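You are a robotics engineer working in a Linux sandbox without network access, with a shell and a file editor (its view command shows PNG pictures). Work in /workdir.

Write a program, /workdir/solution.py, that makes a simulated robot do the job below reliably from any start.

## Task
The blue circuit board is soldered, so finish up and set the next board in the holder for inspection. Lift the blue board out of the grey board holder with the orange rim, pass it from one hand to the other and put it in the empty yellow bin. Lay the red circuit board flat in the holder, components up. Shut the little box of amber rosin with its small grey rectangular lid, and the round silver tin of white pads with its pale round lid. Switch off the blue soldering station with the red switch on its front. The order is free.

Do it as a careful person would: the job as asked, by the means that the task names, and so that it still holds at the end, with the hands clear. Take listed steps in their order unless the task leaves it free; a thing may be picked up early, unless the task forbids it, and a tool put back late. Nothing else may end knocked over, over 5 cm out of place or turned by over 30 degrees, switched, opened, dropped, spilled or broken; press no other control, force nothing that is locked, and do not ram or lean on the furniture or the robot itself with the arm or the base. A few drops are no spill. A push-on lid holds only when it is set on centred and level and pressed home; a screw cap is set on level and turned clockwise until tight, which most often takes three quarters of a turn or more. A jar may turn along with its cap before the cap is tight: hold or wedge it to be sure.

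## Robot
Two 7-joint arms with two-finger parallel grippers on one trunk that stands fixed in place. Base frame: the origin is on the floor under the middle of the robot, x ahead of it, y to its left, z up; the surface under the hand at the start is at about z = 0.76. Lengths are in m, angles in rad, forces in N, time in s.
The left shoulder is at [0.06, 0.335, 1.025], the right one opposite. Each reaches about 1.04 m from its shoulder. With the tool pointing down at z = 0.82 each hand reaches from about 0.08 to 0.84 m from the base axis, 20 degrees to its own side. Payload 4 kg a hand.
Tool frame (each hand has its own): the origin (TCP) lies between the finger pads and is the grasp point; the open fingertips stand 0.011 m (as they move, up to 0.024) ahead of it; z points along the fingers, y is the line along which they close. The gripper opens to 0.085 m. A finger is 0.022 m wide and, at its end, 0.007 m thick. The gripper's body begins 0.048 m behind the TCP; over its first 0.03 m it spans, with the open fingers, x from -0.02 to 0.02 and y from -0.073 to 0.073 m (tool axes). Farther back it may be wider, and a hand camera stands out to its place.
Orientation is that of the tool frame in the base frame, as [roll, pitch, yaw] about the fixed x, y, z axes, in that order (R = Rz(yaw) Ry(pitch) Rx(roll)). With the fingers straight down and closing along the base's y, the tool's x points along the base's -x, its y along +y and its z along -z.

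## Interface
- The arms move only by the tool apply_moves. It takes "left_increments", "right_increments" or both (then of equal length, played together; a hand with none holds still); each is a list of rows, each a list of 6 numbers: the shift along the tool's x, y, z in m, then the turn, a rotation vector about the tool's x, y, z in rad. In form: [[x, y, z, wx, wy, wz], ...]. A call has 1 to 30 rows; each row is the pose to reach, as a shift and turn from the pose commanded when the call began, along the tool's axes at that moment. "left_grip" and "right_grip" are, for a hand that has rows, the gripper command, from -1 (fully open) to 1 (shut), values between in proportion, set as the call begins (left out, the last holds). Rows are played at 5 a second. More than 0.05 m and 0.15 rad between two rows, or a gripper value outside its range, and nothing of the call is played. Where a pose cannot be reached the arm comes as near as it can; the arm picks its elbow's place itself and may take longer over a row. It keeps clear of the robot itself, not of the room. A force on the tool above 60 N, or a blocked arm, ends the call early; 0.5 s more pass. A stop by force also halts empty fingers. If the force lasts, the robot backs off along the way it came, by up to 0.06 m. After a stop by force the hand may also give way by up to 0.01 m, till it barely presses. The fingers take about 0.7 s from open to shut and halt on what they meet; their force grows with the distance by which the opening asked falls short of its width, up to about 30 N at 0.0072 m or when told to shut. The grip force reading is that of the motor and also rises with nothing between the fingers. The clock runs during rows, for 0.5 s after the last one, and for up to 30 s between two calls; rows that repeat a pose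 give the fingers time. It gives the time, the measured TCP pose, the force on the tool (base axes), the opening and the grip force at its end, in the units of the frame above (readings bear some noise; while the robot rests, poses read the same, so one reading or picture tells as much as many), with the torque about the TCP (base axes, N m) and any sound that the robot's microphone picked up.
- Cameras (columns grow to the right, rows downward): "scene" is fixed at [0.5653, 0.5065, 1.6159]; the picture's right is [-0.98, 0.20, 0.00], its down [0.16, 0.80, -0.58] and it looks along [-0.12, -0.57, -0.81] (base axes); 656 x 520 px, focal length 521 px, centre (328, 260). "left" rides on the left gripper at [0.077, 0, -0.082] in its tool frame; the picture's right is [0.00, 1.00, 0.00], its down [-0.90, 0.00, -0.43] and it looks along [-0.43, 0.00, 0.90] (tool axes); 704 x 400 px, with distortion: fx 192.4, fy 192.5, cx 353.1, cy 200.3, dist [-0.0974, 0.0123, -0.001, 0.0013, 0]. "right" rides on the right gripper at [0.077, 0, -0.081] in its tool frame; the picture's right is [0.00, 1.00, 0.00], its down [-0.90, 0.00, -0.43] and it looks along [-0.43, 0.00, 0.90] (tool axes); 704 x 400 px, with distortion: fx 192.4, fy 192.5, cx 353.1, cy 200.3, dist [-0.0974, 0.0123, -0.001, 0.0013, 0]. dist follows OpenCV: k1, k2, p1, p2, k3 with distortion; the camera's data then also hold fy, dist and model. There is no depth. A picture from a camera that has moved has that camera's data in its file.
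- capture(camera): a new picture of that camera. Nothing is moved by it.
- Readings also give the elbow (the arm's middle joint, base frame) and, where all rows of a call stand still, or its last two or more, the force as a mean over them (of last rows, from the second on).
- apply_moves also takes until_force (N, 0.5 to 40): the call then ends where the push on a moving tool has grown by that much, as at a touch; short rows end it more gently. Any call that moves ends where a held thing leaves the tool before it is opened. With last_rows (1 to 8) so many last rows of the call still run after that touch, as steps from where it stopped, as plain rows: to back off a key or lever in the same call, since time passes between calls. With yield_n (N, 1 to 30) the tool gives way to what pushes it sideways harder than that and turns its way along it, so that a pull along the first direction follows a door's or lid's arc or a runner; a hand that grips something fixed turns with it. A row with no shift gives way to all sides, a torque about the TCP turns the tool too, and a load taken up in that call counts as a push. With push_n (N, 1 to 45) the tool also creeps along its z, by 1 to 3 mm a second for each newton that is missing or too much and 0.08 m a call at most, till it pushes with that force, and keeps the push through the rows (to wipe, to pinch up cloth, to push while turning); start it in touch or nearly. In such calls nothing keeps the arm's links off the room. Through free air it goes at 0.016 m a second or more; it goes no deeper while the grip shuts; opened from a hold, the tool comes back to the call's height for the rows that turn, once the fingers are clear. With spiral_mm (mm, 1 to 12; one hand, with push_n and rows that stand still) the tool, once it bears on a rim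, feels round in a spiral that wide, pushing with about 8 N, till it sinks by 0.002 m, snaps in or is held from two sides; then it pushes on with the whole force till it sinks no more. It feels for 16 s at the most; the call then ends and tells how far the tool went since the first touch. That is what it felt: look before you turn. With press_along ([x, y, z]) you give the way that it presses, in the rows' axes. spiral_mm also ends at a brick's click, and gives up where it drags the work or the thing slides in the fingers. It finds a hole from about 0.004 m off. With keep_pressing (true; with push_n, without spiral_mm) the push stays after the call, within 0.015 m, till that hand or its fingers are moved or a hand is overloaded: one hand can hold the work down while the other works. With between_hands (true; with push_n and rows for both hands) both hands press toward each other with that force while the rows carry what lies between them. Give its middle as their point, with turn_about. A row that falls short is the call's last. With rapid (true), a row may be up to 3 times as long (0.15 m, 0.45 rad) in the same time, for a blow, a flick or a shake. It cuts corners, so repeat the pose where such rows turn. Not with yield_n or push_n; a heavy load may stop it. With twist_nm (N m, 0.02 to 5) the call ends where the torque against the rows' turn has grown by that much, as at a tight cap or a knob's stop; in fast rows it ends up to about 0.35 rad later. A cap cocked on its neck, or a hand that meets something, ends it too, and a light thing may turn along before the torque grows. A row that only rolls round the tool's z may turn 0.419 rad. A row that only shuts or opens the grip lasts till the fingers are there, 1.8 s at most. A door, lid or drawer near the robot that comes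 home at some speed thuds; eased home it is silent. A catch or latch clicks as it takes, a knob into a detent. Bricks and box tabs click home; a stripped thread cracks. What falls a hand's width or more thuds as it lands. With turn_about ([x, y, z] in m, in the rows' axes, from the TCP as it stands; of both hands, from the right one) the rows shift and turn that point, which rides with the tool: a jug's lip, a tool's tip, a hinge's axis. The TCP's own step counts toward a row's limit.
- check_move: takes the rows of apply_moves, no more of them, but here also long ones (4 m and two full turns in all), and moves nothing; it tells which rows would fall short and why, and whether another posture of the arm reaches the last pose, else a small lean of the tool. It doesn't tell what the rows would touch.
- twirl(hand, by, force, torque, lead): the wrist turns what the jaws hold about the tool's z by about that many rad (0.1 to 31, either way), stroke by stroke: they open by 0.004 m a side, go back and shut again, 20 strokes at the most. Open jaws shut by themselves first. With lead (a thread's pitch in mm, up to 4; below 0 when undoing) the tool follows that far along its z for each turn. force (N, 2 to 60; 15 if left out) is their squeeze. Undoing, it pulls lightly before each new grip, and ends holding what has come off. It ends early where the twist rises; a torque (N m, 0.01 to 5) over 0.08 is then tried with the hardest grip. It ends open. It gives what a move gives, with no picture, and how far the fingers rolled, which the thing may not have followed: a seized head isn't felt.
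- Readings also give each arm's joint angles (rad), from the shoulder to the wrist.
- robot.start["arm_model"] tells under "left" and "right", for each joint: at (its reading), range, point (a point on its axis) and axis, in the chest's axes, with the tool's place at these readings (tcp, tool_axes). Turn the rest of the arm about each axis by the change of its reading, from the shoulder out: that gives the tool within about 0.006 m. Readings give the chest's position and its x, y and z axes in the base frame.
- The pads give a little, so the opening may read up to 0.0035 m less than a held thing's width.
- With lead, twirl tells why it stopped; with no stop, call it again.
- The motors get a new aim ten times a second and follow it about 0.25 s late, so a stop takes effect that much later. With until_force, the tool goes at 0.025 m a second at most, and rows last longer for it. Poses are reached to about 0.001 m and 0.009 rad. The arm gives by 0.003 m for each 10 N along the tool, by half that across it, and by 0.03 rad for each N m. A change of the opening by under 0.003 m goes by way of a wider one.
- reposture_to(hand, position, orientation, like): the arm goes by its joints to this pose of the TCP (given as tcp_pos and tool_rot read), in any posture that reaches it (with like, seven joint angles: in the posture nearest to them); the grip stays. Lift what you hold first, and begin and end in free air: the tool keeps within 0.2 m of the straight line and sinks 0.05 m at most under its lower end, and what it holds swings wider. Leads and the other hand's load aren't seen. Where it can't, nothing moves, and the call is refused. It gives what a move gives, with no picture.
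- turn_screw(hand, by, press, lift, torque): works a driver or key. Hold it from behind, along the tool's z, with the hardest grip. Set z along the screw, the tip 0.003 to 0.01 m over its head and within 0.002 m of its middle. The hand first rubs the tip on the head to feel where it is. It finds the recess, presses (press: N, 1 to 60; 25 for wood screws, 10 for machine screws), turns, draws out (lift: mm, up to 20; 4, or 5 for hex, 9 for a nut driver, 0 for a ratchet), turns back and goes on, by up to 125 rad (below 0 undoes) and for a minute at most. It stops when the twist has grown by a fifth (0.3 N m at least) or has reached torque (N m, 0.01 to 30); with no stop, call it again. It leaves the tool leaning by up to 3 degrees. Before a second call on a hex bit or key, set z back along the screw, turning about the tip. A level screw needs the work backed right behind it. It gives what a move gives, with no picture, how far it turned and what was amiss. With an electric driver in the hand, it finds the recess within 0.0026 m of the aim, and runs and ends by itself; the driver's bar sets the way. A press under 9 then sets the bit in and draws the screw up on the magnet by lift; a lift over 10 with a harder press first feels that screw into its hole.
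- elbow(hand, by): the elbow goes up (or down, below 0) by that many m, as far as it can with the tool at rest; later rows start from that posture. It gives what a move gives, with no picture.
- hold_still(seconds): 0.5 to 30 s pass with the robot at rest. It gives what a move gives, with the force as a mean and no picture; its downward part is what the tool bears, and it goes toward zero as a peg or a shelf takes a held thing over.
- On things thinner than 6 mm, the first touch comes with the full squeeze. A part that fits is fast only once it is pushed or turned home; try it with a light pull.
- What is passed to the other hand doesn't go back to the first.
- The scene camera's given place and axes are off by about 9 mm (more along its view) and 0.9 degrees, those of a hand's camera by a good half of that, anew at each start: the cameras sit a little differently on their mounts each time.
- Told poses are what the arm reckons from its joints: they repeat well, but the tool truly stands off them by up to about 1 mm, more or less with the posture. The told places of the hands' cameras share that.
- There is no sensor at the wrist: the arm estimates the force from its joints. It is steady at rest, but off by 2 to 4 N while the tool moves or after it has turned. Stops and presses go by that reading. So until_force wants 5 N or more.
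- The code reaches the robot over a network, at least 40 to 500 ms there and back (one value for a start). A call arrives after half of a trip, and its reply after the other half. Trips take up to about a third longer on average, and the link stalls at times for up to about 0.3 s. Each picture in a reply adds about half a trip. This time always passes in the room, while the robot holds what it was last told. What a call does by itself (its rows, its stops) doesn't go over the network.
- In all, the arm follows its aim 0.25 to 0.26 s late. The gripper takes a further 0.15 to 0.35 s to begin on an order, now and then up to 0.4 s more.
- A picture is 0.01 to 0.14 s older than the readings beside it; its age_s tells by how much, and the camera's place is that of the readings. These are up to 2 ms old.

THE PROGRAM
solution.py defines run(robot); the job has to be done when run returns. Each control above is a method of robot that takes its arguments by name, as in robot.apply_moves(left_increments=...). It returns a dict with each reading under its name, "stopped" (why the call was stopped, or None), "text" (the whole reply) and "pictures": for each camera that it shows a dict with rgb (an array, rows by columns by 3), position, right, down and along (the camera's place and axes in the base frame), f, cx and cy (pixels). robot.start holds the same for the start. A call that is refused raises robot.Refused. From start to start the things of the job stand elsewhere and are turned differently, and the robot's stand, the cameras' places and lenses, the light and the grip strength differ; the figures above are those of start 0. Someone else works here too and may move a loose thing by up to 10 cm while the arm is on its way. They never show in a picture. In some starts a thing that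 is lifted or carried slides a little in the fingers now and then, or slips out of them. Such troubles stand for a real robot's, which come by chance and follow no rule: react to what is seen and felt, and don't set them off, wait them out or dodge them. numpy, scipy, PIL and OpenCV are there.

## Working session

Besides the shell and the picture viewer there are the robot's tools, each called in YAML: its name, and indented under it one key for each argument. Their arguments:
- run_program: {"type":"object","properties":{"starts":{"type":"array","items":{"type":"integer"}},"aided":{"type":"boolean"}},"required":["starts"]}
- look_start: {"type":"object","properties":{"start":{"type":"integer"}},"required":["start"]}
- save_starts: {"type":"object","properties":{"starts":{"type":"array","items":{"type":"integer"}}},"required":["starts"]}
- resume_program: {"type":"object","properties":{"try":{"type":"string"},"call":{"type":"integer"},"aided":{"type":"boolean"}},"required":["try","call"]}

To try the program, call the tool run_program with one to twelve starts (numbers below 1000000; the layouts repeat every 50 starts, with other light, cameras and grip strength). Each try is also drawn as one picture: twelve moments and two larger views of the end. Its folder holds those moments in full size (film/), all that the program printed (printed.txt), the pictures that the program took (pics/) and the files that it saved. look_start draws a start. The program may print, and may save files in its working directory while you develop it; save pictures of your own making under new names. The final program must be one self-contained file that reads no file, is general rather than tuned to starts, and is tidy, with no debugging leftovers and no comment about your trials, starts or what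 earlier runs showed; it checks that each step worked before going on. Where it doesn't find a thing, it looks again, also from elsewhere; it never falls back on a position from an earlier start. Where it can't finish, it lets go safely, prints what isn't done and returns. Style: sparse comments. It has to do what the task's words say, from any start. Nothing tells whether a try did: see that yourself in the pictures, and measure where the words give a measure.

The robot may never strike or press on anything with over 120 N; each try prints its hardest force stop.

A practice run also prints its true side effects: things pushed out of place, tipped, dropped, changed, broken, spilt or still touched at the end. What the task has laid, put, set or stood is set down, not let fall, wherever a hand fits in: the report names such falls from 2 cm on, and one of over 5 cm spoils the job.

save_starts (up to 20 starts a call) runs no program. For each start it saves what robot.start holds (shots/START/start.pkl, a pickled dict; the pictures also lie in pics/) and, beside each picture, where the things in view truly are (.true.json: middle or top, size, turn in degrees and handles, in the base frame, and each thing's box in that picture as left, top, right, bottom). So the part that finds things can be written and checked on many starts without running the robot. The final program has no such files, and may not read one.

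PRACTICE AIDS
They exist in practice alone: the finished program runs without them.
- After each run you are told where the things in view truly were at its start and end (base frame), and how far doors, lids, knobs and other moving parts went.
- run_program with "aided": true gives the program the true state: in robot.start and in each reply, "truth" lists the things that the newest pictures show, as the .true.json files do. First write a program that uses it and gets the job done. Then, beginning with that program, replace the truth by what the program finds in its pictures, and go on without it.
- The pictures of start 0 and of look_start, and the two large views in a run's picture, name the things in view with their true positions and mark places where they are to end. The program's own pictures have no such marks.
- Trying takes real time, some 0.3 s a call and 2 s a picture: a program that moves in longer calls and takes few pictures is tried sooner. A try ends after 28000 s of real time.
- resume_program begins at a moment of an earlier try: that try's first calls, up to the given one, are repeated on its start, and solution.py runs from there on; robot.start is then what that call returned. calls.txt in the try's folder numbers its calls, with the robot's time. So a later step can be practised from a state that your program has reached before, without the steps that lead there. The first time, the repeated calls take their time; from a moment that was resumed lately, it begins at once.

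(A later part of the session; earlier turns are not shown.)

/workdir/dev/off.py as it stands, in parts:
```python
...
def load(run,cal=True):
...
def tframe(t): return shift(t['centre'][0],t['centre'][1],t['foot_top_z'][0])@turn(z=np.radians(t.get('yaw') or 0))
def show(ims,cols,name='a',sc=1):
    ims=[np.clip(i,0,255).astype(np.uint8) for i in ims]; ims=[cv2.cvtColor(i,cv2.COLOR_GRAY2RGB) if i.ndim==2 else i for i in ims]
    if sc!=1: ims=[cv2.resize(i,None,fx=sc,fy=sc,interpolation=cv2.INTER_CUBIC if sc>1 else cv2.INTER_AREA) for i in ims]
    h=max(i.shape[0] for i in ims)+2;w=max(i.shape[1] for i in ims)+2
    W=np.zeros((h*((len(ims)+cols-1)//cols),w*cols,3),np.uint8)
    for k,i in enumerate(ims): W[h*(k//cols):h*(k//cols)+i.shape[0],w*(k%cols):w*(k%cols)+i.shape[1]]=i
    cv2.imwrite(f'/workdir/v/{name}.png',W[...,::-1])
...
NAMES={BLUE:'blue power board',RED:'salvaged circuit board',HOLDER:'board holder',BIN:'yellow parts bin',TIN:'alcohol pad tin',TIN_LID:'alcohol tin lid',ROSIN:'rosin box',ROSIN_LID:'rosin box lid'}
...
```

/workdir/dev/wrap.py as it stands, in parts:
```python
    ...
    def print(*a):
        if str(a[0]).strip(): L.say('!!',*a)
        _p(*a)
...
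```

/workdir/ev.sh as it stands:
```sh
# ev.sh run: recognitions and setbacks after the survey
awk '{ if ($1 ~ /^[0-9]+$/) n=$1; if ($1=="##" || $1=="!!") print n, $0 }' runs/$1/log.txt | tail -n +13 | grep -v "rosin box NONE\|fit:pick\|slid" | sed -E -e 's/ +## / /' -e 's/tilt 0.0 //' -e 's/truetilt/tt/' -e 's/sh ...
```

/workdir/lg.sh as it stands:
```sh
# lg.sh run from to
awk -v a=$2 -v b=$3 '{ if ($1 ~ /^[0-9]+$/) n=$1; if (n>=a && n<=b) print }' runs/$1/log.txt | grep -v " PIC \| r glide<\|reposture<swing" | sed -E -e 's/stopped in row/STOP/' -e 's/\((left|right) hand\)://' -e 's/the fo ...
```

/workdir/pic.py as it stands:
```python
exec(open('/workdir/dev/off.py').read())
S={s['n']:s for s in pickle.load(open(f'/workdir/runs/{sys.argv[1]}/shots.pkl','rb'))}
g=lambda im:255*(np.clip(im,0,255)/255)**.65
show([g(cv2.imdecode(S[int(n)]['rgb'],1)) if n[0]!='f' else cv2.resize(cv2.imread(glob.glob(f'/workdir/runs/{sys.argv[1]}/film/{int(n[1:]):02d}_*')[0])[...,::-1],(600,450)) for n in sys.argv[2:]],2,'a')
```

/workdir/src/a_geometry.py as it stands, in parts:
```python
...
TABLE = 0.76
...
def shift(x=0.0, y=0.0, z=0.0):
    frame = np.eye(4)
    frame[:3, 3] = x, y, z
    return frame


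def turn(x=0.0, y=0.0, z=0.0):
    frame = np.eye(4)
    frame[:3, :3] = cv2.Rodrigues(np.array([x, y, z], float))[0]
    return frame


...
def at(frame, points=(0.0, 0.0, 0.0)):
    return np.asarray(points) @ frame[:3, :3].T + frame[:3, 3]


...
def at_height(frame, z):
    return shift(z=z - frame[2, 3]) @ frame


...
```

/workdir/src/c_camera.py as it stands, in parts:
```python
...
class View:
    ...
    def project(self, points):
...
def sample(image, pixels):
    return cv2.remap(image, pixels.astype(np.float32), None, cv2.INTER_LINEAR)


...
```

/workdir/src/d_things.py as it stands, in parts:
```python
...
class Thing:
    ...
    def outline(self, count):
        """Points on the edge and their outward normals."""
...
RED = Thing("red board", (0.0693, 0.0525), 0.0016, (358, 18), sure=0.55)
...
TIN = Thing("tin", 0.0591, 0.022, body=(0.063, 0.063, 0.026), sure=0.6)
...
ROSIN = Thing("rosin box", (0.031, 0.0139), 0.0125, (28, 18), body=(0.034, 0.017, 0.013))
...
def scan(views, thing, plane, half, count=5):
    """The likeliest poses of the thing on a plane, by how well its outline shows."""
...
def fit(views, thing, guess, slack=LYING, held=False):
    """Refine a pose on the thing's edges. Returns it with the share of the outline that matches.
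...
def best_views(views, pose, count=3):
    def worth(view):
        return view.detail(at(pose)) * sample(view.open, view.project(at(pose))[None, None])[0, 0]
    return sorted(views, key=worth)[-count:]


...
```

```bash
cd /workdir && grep -E '##|!!' runs/030_start59/log.txt | grep -v slid | head -40 | cut -c1-170; grep 'TRUE cross' runs/030_start{59,71}/log.txt
```

```text
  ## rec soldering station 761.9 170.6 760.5 yaw -0.1 tilt 0.0  shares [0.9]
  ## rec board holder 530.2 119.7 760.2 yaw 90.0 tilt 0.0 ERR 0.2 -0.3 0.2 yaw -0.0 truetilt 0 shares [1.0, 0.4, 0.48, 0.48, 0.48]
  ## rec blue board 529.9 119.7 774.1 yaw -90.1 tilt 0.0 ERR -0.1 -0.3 0.6 yaw -0.1 truetilt 0 shares [0.97, 0.56, 0.48, 0.61, 0.45]
  ## rec red board NONE [0.53, 0.33]
  ## rec yellow bin 340.6 254.7 759.9 yaw 7.9 tilt 0.0 ERR 0.7 -0.3 -0.1 yaw -0.1 truetilt 0 shares [1.0, 0.51, 0.63]
  ## rec tin NONE [0.59, 0.41, 0.31, 0.36, 0.24]
  ## rec tin lid 270.8 119.8 760.1 yaw -0.0 tilt 0.0 ERR 0.8 -0.2 0.6 yaw 0.0 truetilt 0 shares [0.93, 0.21, 0.21, 0.27, 0.29]
  ## rec rosin box NONE [0.52, 0.47, 0.39, 0.62, 0.48]
  ## rec rosin lid 537.2 -230.0 759.9 yaw 89.7 tilt 0.0 ERR -2.8 0.0 -0.1 yaw -0.3 truetilt 0 shares [1.0, 0.62, 0.48, 0.33, 0.45]
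  ## rec carton 646.4 -120.6 760.1 yaw 81.8 tilt 0.0  shares [1.0, 0.28, 0.58, 0.41, 0.19]
  ## rec screwdriver 628.8 78.9 760.0 yaw 82.3 tilt 0.0 ERR -4.2 -31.1 -0.0 yaw 0.3 truetilt 0 shares [0.92, 0.35]
  ## rec ashtray 666.9 -311.4 759.7 yaw -8.5 tilt 0.0  shares [0.94, 0.16, 0.28, 0.16, 0.16]
  ## rec tin 400.7 501.4 790.3 yaw -25.2 tilt 4.2 ERR 15.5 407.6 30.8 yaw 0.0 truetilt 0 shares [0.59, 0.42, 0.35, 0.26, 0.25, 0.7, 0.41, 0.36]
  ## rec tin lid 270.3 120.1 760.2 yaw -0.0 tilt 0.0 ERR 0.3 0.1 0.7 yaw 0.0 truetilt 0 shares [1.0, 0.41, 0.29, 0.13, 0.16]
  ## fit:pick tin lid 270.5 120.1 760.3 yaw -0.0 tilt 0.0 ERR 0.5 0.1 0.8 yaw 0.0 truetilt 0 shares [1.0]
  ## fit:pick tin lid 270.4 120.1 760.4 yaw -0.0 tilt 0.0 ERR 0.4 0.1 0.9 yaw 0.0 truetilt 0 shares [1.0]
  ## held tin lid 369.6 436.6 830.3 yaw -2.7 tilt 4.1 ERR 0.6 0.5 0.8 yaw 0.0 truetilt 4 shares []
  ## fit:confirm tin 401.0 501.9 790.4 yaw -18.1 tilt 4.2 ERR 15.7 408.1 30.8 yaw 0.0 truetilt 0 shares [0.11]
  ## rec tin NONE [0.48, 0.47, 0.27, 0.25, 0.34]
  ## rec tin 405.0 495.8 777.7 yaw 15.5 tilt 11.5 ERR 17.8 403.3 17.9 yaw 0.0 truetilt 0 shares [0.36, 0.23, 0.36, 0.25, 0.33, 0.66, 0.57, 0.3]
!! shut the tin: the tin is no longer where it was
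  ## held tin lid 365.0 435.1 817.2 yaw -7.2 tilt 11.4 ERR -0.2 -0.8 0.7 yaw 0.0 truetilt 11 shares []
  ## fit:confirm tin 405.0 496.9 777.6 yaw 9.6 tilt 11.5 ERR 17.8 404.5 17.9 yaw 0.0 truetilt 0 shares [0.98]
!! shut the tin: the left hand did not arrive (stopped in row 2 (left hand): the held thing left the tool; the commanded pose is now the measured one)
  ## rec tin lid 364.0 475.0 760.3 yaw -0.0 tilt 0.0 ERR 1.0 -0.0 0.8 yaw 0.0 truetilt 0 shares [1.0, 0.33, 0.33, 0.3, 0.22]
  ## rec tin lid 363.6 474.6 760.4 yaw 0.0 tilt 0.0 ERR 0.6 -0.4 0.9 yaw 0.0 truetilt 0 shares [0.98, 0.37, 0.41]
  ## fit:pick tin lid 363.8 474.9 760.4 yaw -0.3 tilt 0.0 ERR 0.8 -0.1 0.9 yaw 0.0 truetilt 0 shares [1.0]
  ## fit:pick tin lid 363.7 474.8 760.4 yaw 0.0 tilt 0.0 ERR 0.7 -0.2 0.9 yaw 0.0 truetilt 0 shares [0.98]
  ## held tin lid 339.7 459.3 816.8 yaw 9.5 tilt 11.5 ERR 0.4 -0.6 0.3 yaw 0.0 truetilt 12 shares []
  ## fit:confirm tin 433.5 504.2 782.8 yaw 4.8 tilt 11.5 ERR 46.2 411.8 23.1 yaw 0.0 truetilt 0 shares [0.07]
  ## rec tin NONE [0.2, 0.29, 0.53, 0.22, 0.25]
  ## rec tin 424.0 530.3 774.2 yaw 12.3 tilt 1.7 ERR 39.3 437.2 14.7 yaw 0.0 truetilt 0 shares [0.34, 0.21, 0.23, 0.2, 0.27, 0.66, 0.23, 0.34]
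  ## rec tin 423.8 525.7 777.1 yaw 13.9 tilt 9.3 ERR 37.7 434.2 17.4 yaw 0.0 truetilt 0 shares [0.27, 0.14, 0.28, 0.72, 0.29, 0.27, 0.54, 0.27]
!! shut the tin: the tin is no longer where it was
  ## held tin lid 364.4 487.7 816.5 yaw 13.8 tilt 9.2 ERR 0.3 -1.1 -0.0 yaw 0.0 truetilt 9 shares []
  ## fit:confirm tin 423.9 526.3 777.3 yaw 13.9 tilt 9.3 ERR 37.8 434.8 17.6 yaw 0.0 truetilt 0 shares [0.98]
!! shut the tin: the tin lid did not snap home
  ## held tin lid 357.0 482.1 817.3 yaw 13.9 tilt 9.3 ERR -7.1 -6.7 -1.2 yaw 0.0 truetilt 35 shares []
  ## fit:confirm tin 423.4 526.6 777.2 yaw 13.8 tilt 9.3 ERR 37.3 435.1 17.5 yaw 0.0 truetilt 0 shares [0.05]
  ## rec tin NONE [0.3, 0.31, 0.2, 0.38, 0.22]
runs/030_start59/log.txt:   TRUE cross screwdriver [[0.635, 0.108, 0.768], 81.0, 60, [0.756, 0.779], None]
runs/030_start71/log.txt:   TRUE cross screwdriver [[0.638, 0.109, 0.768], 80.0, 60, [0.756, 0.779], None]
```

```bash
cd /workdir && cat > dev/t19.py <<'EOF'
exec(open('/workdir/dev/off.py').read())
V=load('runs/030_start59'); S=V[:16]
print({v.cam:v.hand.mount.round(4) for v in S})
ims=[]
T=V[16].s['truth']
for thing in (TIN,RED):
    p=at_height(tframe(T[NAMES[thing]]),TABLE)
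    print(thing.name,[at(g).round(3) for g in scan(S,thing,shift(.6,.02,TABLE),np.array((.42,.58)))],fit(best_views(S,p),thing,p)[1])
    for v in best_views(S,p,5)[::-1]:
        f,sh=fit([v],thing,p); print(v.cam,v.n,sh,(at(f-p)*1000).round(1))
        c=v.project(at(p)).astype(int); im=(v.rgb*(.5+.5*v.open[...,None])).copy()
        for q in v.project(at(p,thing.outline(32)[0]+(0,0,thing.top))).round().astype(int): 
            if 0<=q[1]<400 and 0<=q[0]<704: im[q[1],q[0]]=(0,255,0)
        ims.append(np.pad(im,((200,200),(200,200),(0,0)))[c[1]+130:c[1]+270,c[0]+130:c[0]+270])
show(ims,5,sc=2.2)
EOF
python3 dev/t19.py
```

```text
{'right': array([-0.0043,  0.0068,  0.0011, -0.0095, -0.0071,  0.0061]), 'left': array([ 0.0019, -0.0039,  0.01  , -0.0038, -0.0008, -0.0021])}
tin [array([0.385, 0.092, 0.76 ]), array([0.277, 0.116, 0.76 ]), array([0.406, 0.529, 0.76 ]), array([0.284, 0.106, 0.76 ]), array([ 0.644, -0.121,  0.76 ])] 0.6024096385542169
left 54 0.8125 [-0.2 -0.2  0.2]
left 60 0.953125 [ 0.3 -1.5  0.2]
left 57 0.8421052631578947 [1.1 0.6 0.1]
right 14 0.875 [-1.9 -0.4  0.2]
left 70 0.578125 [ 1.8 -0.3  0.1]
red board [array([0.39 , 0.003, 0.76 ]), array([ 0.588, -0.567,  0.76 ])] 0.5260416666666666
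left 60 0.921875 [-0.3  0.2  0.1]
right 14 0.828125 [-2.2 -0.5  0.1]
left 54 0.71875 [ 1.3  0.3 -0. ]
right 38 0.7735849056603774 [-3.1  0.1 -0. ]
left 70 0.7941176470588235 [0.2 1.5 0. ]
```

View /workdir/v/a.png

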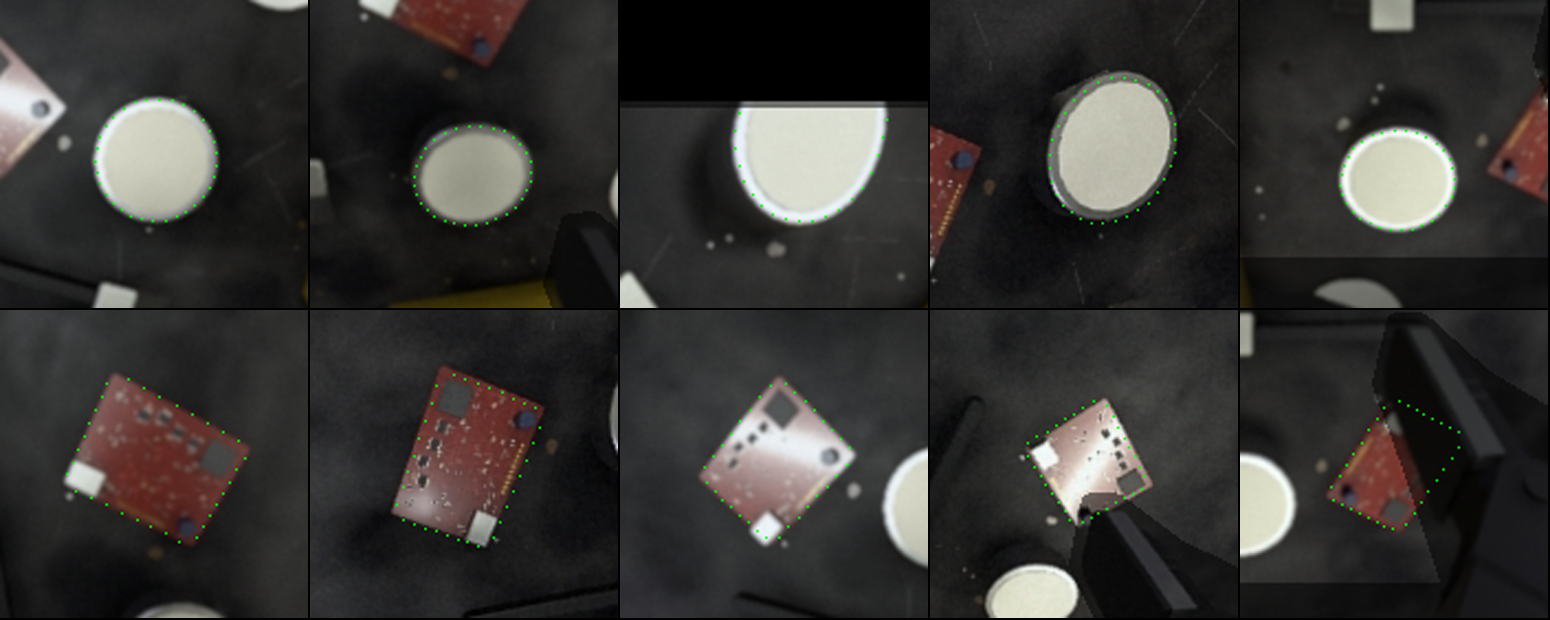

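```bash
cd /workdir && sh ev.sh 030_start59 | awk '$1>520 && $1<760' | cut -c1-130; echo; sh ev.sh 030_start62 | awk '$1<420' | cut -c1-130; echo; sh ev.sh 030_start74 | awk '$1<150' | cut -c1-130
```

```text
524 rec board holder 530.1 119.8 760.2 yaw 90.0 ERR 0.1 -0.2 0.2 yaw -0.0 tt 0 1.0
539 rec board holder 530.0 119.6 760.1 yaw 90.0 ERR -0.0 -0.4 0.1 yaw 0.0 tt 0 0.98
539 fit:seat_red_board red board 531.1 119.7 774.1 yaw 89.8 ERR 1.1 -0.3 0.6 yaw -0.2 tt 0 0.77
562 rec rosin box 843.2 -297.6 759.9 yaw 82.3 ERR -3.8 0.4 0.4 yaw -0.7 tt 0 1.0
579 rec ashtray 667.0 -311.1 759.9 yaw -10.5  0.89
598 rec ashtray 670.5 -388.9 760.0 yaw -10.4  0.93
608 rec screwdriver 625.6 77.3 760.1 yaw 82.1 ERR -7.4 -32.7 0.1 yaw 0.1 tt 0 0.75
612 rec screwdriver 625.3 78.6 760.1 yaw 82.1 ERR -7.7 -31.4 0.1 yaw 0.1 tt 0 0.94
641 !! shut the rosin box: the rosin box did not follow the screwdriver
751 !! shut the rosin box: the rosin box is nowhere to be seen

108 rec tin lid 270.7 120.4 760.2 yaw -0.1 ERR 0.7 0.4 0.7 yaw 0.0 tt 0 1.0
119 !! shut the tin: the right hand was stopped: stopped (right hand): the held thing left the tool; the commanded pose is now the
128 rec tin lid NONE [0.27, 0.3, 0.33, 0.16, 0.12, 0.76, 0.3, 0.12, 0.12, 0.16, 0.76, 0.27, 0.12, 0.12, 0.13, 0.77, 0.23, 0.12, 0.
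137 rec tin lid 260.4 44.3 784.1 yaw 0.5 tilt 4.7 ERR 0.3 0.4 1.6 yaw 0.0 tt 0 0.25
148 !! shut the tin: the fingers missed the tin lid
155 rec tin lid NONE [0.34, 0.23, 0.45, 0.28, 0.12, 0.52, 0.66, 0.57, 0.41, 0.14, 0.5, 0.55, 0.16, 0.15, 0.1, 0.64, 0.48, 0.13, 0.
170 rec tin lid NONE [0.26, 0.21, 0.36, 0.09, 0.09, 0.52, 0.65, 0.3, 0.34, 0.11, 0.59, 0.27, 0.1, 0.29, 0.57, 0.23, 0.17, 0.3, 0.0
206 rec tin lid 257.3 33.5 783.3 yaw -9.3 tilt 1.4 ERR 2.3 -0.5 0.8 yaw 0.0 tt 0 0.19
220 rec tin lid NONE [0.33, 0.22, 0.34, 0.11, 0.13, 0.53, 0.67, 0.53, 0.17, 0.11, 0.53, 0.52, 0.16, 0.09, 0.08, 0.62, 0.41, 0.16, 
235 rec tin lid NONE [0.21, 0.25, 0.21, 0.12, 0.12, 0.66, 0.49, 0.34, 0.09, 0.06, 0.62, 0.29, 0.1, 0.62, 0.26, 0.18, 0.08, 0.61, 0
235 !! shut the tin: the tin lid could not be made out
271 rec tin lid 255.4 34.5 782.1 yaw 3.6 tilt 1.0 ERR 0.5 0.5 -0.4 yaw 0.0 tt 0 0.22
280 rec tin lid 255.3 34.2 783.1 yaw 0.1 tilt 2.1 ERR 0.2 0.1 0.6 yaw 0.0 tt 0 0.28
292 held tin lid 215.4 -10.0 800.0 yaw 0.1 tilt 0.3 ERR 0.4 -1.0 -0.5 yaw 0.0 tt 4 
292 fit:confirm tin 264.5 37.8 760.2 yaw 0.2 ERR 0.5 -0.2 0.7 yaw 0.0 tt 0 1.0
294 !! shut the tin: the right hand was stopped: stopped (right hand): the held thing left the tool; the commanded pose is now the
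301 rec tin lid NONE [0.21, 0.26, 0.27, 0.15, 0.15, 0.68, 0.49, 0.33, 0.12, 0.13, 0.71, 0.29, 0.1, 0.14, 0.16, 0.55, 0.26, 0.12, 0
310 rec tin lid NONE [0.27, 0.26, 0.37, 0.38, 0.12, 0.67, 0.5, 0.56, 0.11, 0.09, 0.67, 0.46, 0.2, 0.13, 0.09, 0.66, 0.41, 0.21, 0.
338 rec tin lid 267.4 39.3 784.2 yaw -5.5 tilt 9.3 ERR 10.5 -6.9 1.7 yaw 0.0 tt 0 0.2
348 rec tin lid NONE [0.2, 0.25, 0.32, 0.15, 0.16, 0.7, 0.51, 0.34, 0.13, 0.16, 0.7, 0.3, 0.14, 0.14, 0.15, 0.56, 0.24, 0.12, 0.11
357 rec tin lid NONE [0.3, 0.23, 0.32, 0.47, 0.13, 0.66, 0.5, 0.48, 0.12, 0.49, 0.48, 0.18, 0.25, 0.67, 0.41, 0.2, 0.12, 0.09, 0.6
357 !! shut the tin: the tin lid could not be made out
385 rec tin lid 254.7 49.7 780.5 yaw 0.2 tilt 1.2 ERR -2.3 3.7 -2.0 yaw 0.0 tt 0 0.17
392 rec tin lid 257.9 47.6 782.6 yaw 0.1 tilt 2.4 ERR 0.8 1.7 0.1 yaw 0.0 tt 0 0.29
404 held tin lid 215.2 87.6 800.4 yaw 0.1 tilt 0.2 ERR 0.2 0.6 -0.1 yaw 0.0 tt 1 
404 fit:confirm tin 264.4 38.3 760.5 yaw 0.2 ERR 0.4 0.3 1.0 yaw 0.0 tt 0 1.0
419 fit:shut tin lid 265.1 37.4 783.7 yaw 0.2 ERR 1.1 0.4 0.2 yaw 0.0 tt 0 1.0

115 rec tin lid 271.7 119.6 760.0 yaw 0.0 ERR 1.7 -0.4 0.5 yaw 0.0 tt 0 1.0
124 !! shut the tin: the fingers missed the tin lid
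131 rec tin lid 279.5 121.7 760.0 yaw -0.1 ERR 1.5 -0.3 0.5 yaw 0.0 tt 0 1.0
144 held tin lid 403.6 69.9 799.9 yaw 0.2 tilt 0.1 ERR 1.6 -1.1 0.4 yaw 0.0 tt 0 
144 fit:confirm tin 402.8 139.1 759.9 yaw 0.3 ERR 1.8 -0.9 0.4 yaw 0.0 tt 0 1.0
```

```bash
cd /workdir && sh lg.sh 030_start59 613 660 170 | cut -c1-170 | grep -v PIC; sh lg.sh 030_start74 116 124 150; python3 pic.py 030_start59 629 632 635 638 >/dev/null; grep PIC runs/030_start59/log.txt | awk '$1>555 && $1<680{printf "%s ",$1}'
```

```text
613 1002s r grip<scoop<borrow_driver 612.4 -16.6 809.2 | -1.15 1.44 F -1.4 -2.7 -1.3 w 30.3 q -0.5 1.5 -1.2 1.6 0.1 0.4 1.6
615 1007s r move<glide<scoop 618.0 26.3 787.0 | -1.15 1.44 F 0.1 -1.7 -2.5 w 30.3 q -0.4 1.6 -1.2 1.5 0.1 0.3 1.6
616 1009s r feel<scoop<borrow_driver 618.9 34.4 780.9 | -1.15 1.44 F -0.1 -0.5 1.9 w 30.3 q -0.4 1.6 -1.2 1.5 0.1 0.3 1.6
617 1011s r grip<scoop<borrow_driver 618.8 34.3 781.0 | -1.15 1.44 F -0.1 -0.7 1.6 w 18.0 q -0.4 1.6 -1.2 1.5 0.1 0.3 1.6
618 1012s r move<scoop<borrow_driver 617.8 22.7 789.2 | -1.15 1.44 F 0.5 0.4 0.9 w 18.0 q -0.4 1.6 -1.2 1.5 0.1 0.3 1.6
621 1025s r move<glide<rake 684.2 -283.9 801.8 | -3.13 -1.10 -0.24 F -5.4 -0.5 2.0 w 18.0 q -0.5 1.6 -1.3 2.1 -0.3 -1.7 1.2
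622 1027s r move<rake<fetch_rosin 705.4 -287.9 800.7 | -1.01 -0.24 F -4.1 4.5 1.4 w 18.0 q -0.5 1.6 -1.3 2.0 -0.5 -1.6 1.3
623 1028s r move<rake<fetch_rosin 705.4 -288.0 801.0 | -1.01 -0.23 F -8.3 4.9 0.2 w 18.0 q -0.5 1.6 -1.3 2.0 -0.5 -1.6 1.3
624 1033s r move<rake<fetch_rosin 729.1 -220.3 804.2 | -1.02 -0.24 F 0.1 -0.2 1.7 w 18.0 q -0.3 1.6 -1.3 1.8 -0.5 -1.6 1.3
625 1034s r move<rake<fetch_rosin 725.1 -218.5 801.7 | -1.02 -0.24 F 0.5 0.6 1.9 w 18.0 q -0.3 1.6 -1.3 1.8 -0.5 -1.6 1.3
626 1036s r move<rake<fetch_rosin 722.0 -231.4 802.0 | -1.02 -0.24 F -1.1 1.2 2.0 w 18.0 q -0.3 1.6 -1.3 1.9 -0.5 -1.6 1.3
627 1038s r move<rake<fetch_rosin 700.3 -225.6 801.3 | -1.11 -0.24 F 0.7 1.1 1.3 w 18.0 q -0.3 1.6 -1.3 1.9 -0.4 -1.7 1.2
629 1044s r move<glide<peer 596.7 -154.1 809.3 | -1.16 -0.08 F 0.3 0.1 2.7 w 18.0 q -0.0 1.5 -1.0 2.2 -0.5 -1.9 0.8
632 1050s r move<glide<peer 613.9 -65.7 809.1 | 3.13 -1.16 -0.08 F 0.0 0.3 2.2 w 18.0 q 0.2 1.4 -0.9 2.0 -0.7 -1.8 0.7
  ## rec rosin box NONE None
635 1057s r move<glide<peer 777.3 -34.4 810.1 | 3.13 -1.16 -0.08 F -1.2 -0.8 1.4 w 18.0 q 0.2 1.4 -0.9 1.5 -0.6 -1.3 1.0
638 1062s r move<glide<peer 827.2 -38.3 810.3 | 3.13 -1.16 -0.08 F 0.0 0.4 2.5 w 18.0 q 0.2 1.4 -0.9 1.3 -0.6 -1.2 1.1
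  ## rec rosin box NONE [0.33, 0.3]
641 1069s r move<glide<peer 677.8 -25.9 809.4 | 3.13 -1.16 -0.08 F 1.0 1.3 2.0 w 18.0 q 0.2 1.4 -0.9 1.7 -0.7 -1.6 0.9
!! shut the rosin box: the rosin box did not follow the screwdriver
643 1080s r move<glide<lay_down 618.8 34.4 793.4 | -3.12 -1.15 1.42 F -0.2 -1.0 0.5 w 15.6 q -0.4 1.8 -1.6 1.5 1.1 0.6 0.8
644 1082s r feel<land<lay_down 618.6 34.4 787.1 | -3.12 -1.15 1.42 F 0.0 -0.1 0.5 w 15.6 q -0.4 1.9 -1.6 1.5 1.1 0.6 0.8 STOP 9  touch
645 1084s r feel<land<lay_down 618.6 34.4 787.0 | -3.13 -1.16 1.42 F -0.3 0.4 1.1 w 15.6 q -0.5 1.9 -1.6 1.5 1.1 0.5 0.8 STOP 6  touch
646 1086s r grip<let_go<lay_down 618.5 35.2 787.1 | -1.15 1.43 F 0.2 -0.3 0.1 w 26.5 q -0.4 1.8 -1.6 1.5 1.1 0.5 0.8
647 1087s r let_go<lay_down<return_driver 618.5 35.2 817.1 | -1.15 1.43 F -1.2 1.7 0.4 w 26.5 q -0.4 1.8 -1.6 1.5 1.1 0.5 0.8
648 1089s r grip<peer<shut_rosin 618.5 35.3 817.0 | -1.15 1.43 F -1.4 1.7 0.9 w 18.4 q -0.4 1.8 -1.6 1.5 1.1 0.5 0.8
649 1090s r rise<untwist<travel 617.9 35.5 890.6 | -1.15 1.43 F 0.2 1.0 2.2 w 18.4 q -0.4 1.7 -1.6 1.5 1.1 0.6 0.7
650 1094s r untwist<travel<glide 479.6 -166.5 1020.9 | 3.13 -1.15 1.45 F -0.7 2.4 0.0 w 18.4 q -1.0 1.5 -1.9 1.9 0.8 0.8 0.6
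651 1096s r take_posture<untwist<travel 479.9 -167.5 1020.1 | -2.80 -0.84 1.06 F -0.9 2.0 0.1 w 18.4 q -1.0 1.2 -1.7 1.8 0.6 0.9 0.5
652 1098s r take_posture<untwist<travel 479.9 -167.7 1020.5 | -2.86 -0.45 0.94 F -3.0 2.3 2.0 w 18.4 q -0.8 0.8 -1.5 1.7 0.4 1.1 0.3
653 1100s r take_posture<untwist<travel 479.7 -167.1 1020.1 | -3.02 -0.17 0.78 F -2.0 2.6 1.8 w 18.4 q -0.5 0.5 -1.1 1.6 0.3 1.2 0.2
654 1101s r take_posture<untwist<travel 480.3 -167.9 1020.7 | -3.11 -0.06 0.55 F -1.5 2.7 3.2 w 18.4 q -0.1 0.4 -0.7 1.5 0.2 1.2 -0.0
655 1103s r take_posture<untwist<travel 480.1 -167.6 1020.3 | -0.02 0.28 F -2.5 3.1 3.1 w 18.4 q 0.1 0.4 -0.4 1.5 0.1 1.3 -0.2
656 1105s r take_posture<untwist<travel 479.5 -167.6 1019.6 | -0.00 0.00 F -1.3 3.0 4.0 w 18.4 q 0.4 0.4 -0.0 1.5 0.0 1.3 -0.4
660 1115s r move<travel<glide 566.6 -151.9 809.2 | -1.15 -0.08 F -0.7 2.9 1.9 w 18.4 q 1.5 1.4 1.0 2.3 -0.2 -0.7 -1.3
117 213s r move<travel<pick 271.7 119.3 808.0 | 0.00 1.57 F -4.9 -3.7 1.1 w 73.3 q 1.1 0.7 -0.0 1.6 0.0 0.8 0.4
  ## fit:pick tin lid 271.7 119.3 760.0 yaw 3.6 tilt 0.0 ERR 1.7 -0.7 0.5 yaw 0.0 tt 0 shares [1.0]
  ## fit:pick tin lid 271.7 119.5 760.0 yaw 0.9 tilt 0.0 ERR 1.7 -0.5 0.5 yaw 0.0 tt 0 shares [1.0]
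119 214s r move<settle<pick 271.5 119.0 787.3 | 0.00 1.58 F -4.4 -4.1 0.9 w 73.3 q 1.1 0.8 -0.0 1.7 0.0 0.7 0.4
120 216s r settle<pick<shut 271.7 119.5 787.2 | 0.00 1.58 F -5.0 -2.6 0.6 w 73.3 q 1.1 0.8 -0.0 1.7 0.0 0.7 0.4
121 218s r feel<pick<shut 271.8 120.0 775.1 | 0.00 1.58 F -1.6 -0.2 1.1 w 73.3 q 1.1 0.8 -0.0 1.7 0.0 0.7 0.4 STOP 8  touch
122 219s r move<pick<shut 271.7 119.9 778.6 | -0.00 1.59 F -0.7 0.3 0.2 w 73.3 q 1.1 0.8 -0.0 1.7 0.0 0.7 0.4
123 221s r grip<pick<shut 272.1 122.2 786.3 | -0.01 1.59 F -0.9 -2.0 15.4 w 0.0 q 1.1 0.8 -0.0 1.7 0.0 0.7 0.4
124 223s r grip<pick<shut 272.1 122.1 786.4 | -0.01 1.59 F 0.9 -1.4 0.6 w 73.0 q 1.1 0.8 -0.0 1.7 0.0 0.7 0.4
!! shut the tin: the fingers missed the tin lid
556 559 562 576 579 595 598 608 612 630 633 636 639 663 666 669 672 Traceback (most recent call last):
  File "/workdir/pic.py", line 4, in <module>
    show([g(cv2.imdecode(S[int(n)]['rgb'],1)) if n[0]!='f' else cv2.resize(cv2.imread(glob.glob(f'/workdir/runs/{sys.argv[1]}/film/{int(n[1:]):02d}_*')[0])[...,::-1],(600,450)) for n in sys.argv[2:]],2,'a')
                         ~^^^^^^^^
KeyError: 629
```

```bash
cd /workdir && cat > dev/t20.py <<'EOF'
exec(open('/workdir/dev/off.py').read())
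V=load('runs/030_start59'); ims=[]
p=shift(.8432,-.2976,TABLE)@turn(z=np.radians(82.3))
for v in V:
    if v.n in (559,562,630,633,636,639,663,666,669,672):
        c=v.project(at(p)).astype(int); print(v.n,fit([v],ROSIN,p)[1],sample(v.rgb,v.project(at(p,(0,0,.0125)))[None,None]).round(),len(scan([v],ROSIN,p,np.array(.1))))
        im=np.pad(v.rgb,((200,200),(200,200),(0,0)))[c[1]+170:c[1]+240,c[0]+160:c[0]+240]; ims.append(255*(im/255)**.5)
show(ims,5,sc=4)
EOF
python3 dev/t20.py
```

```text
559 0.125 [[[5. 5. 5.]]] 0
562 1.0 [[[154.  98.  42.]]] 1
630 1.0 [[[130.  83.  45.]]] 2
633 1.0 [[[124.  84.  47.]]] 2
636 0.3125 [[[193. 198. 219.]]] 0
639 0.140625 [[[6. 3. 5.]]] 0
663 1.0 [[[132.  85.  39.]]] 2
666 1.0 [[[124.  82.  49.]]] 2
669 0.296875 [[[129. 129. 143.]]] 0
672 0.09375 [[[4. 4. 3.]]] 0
```

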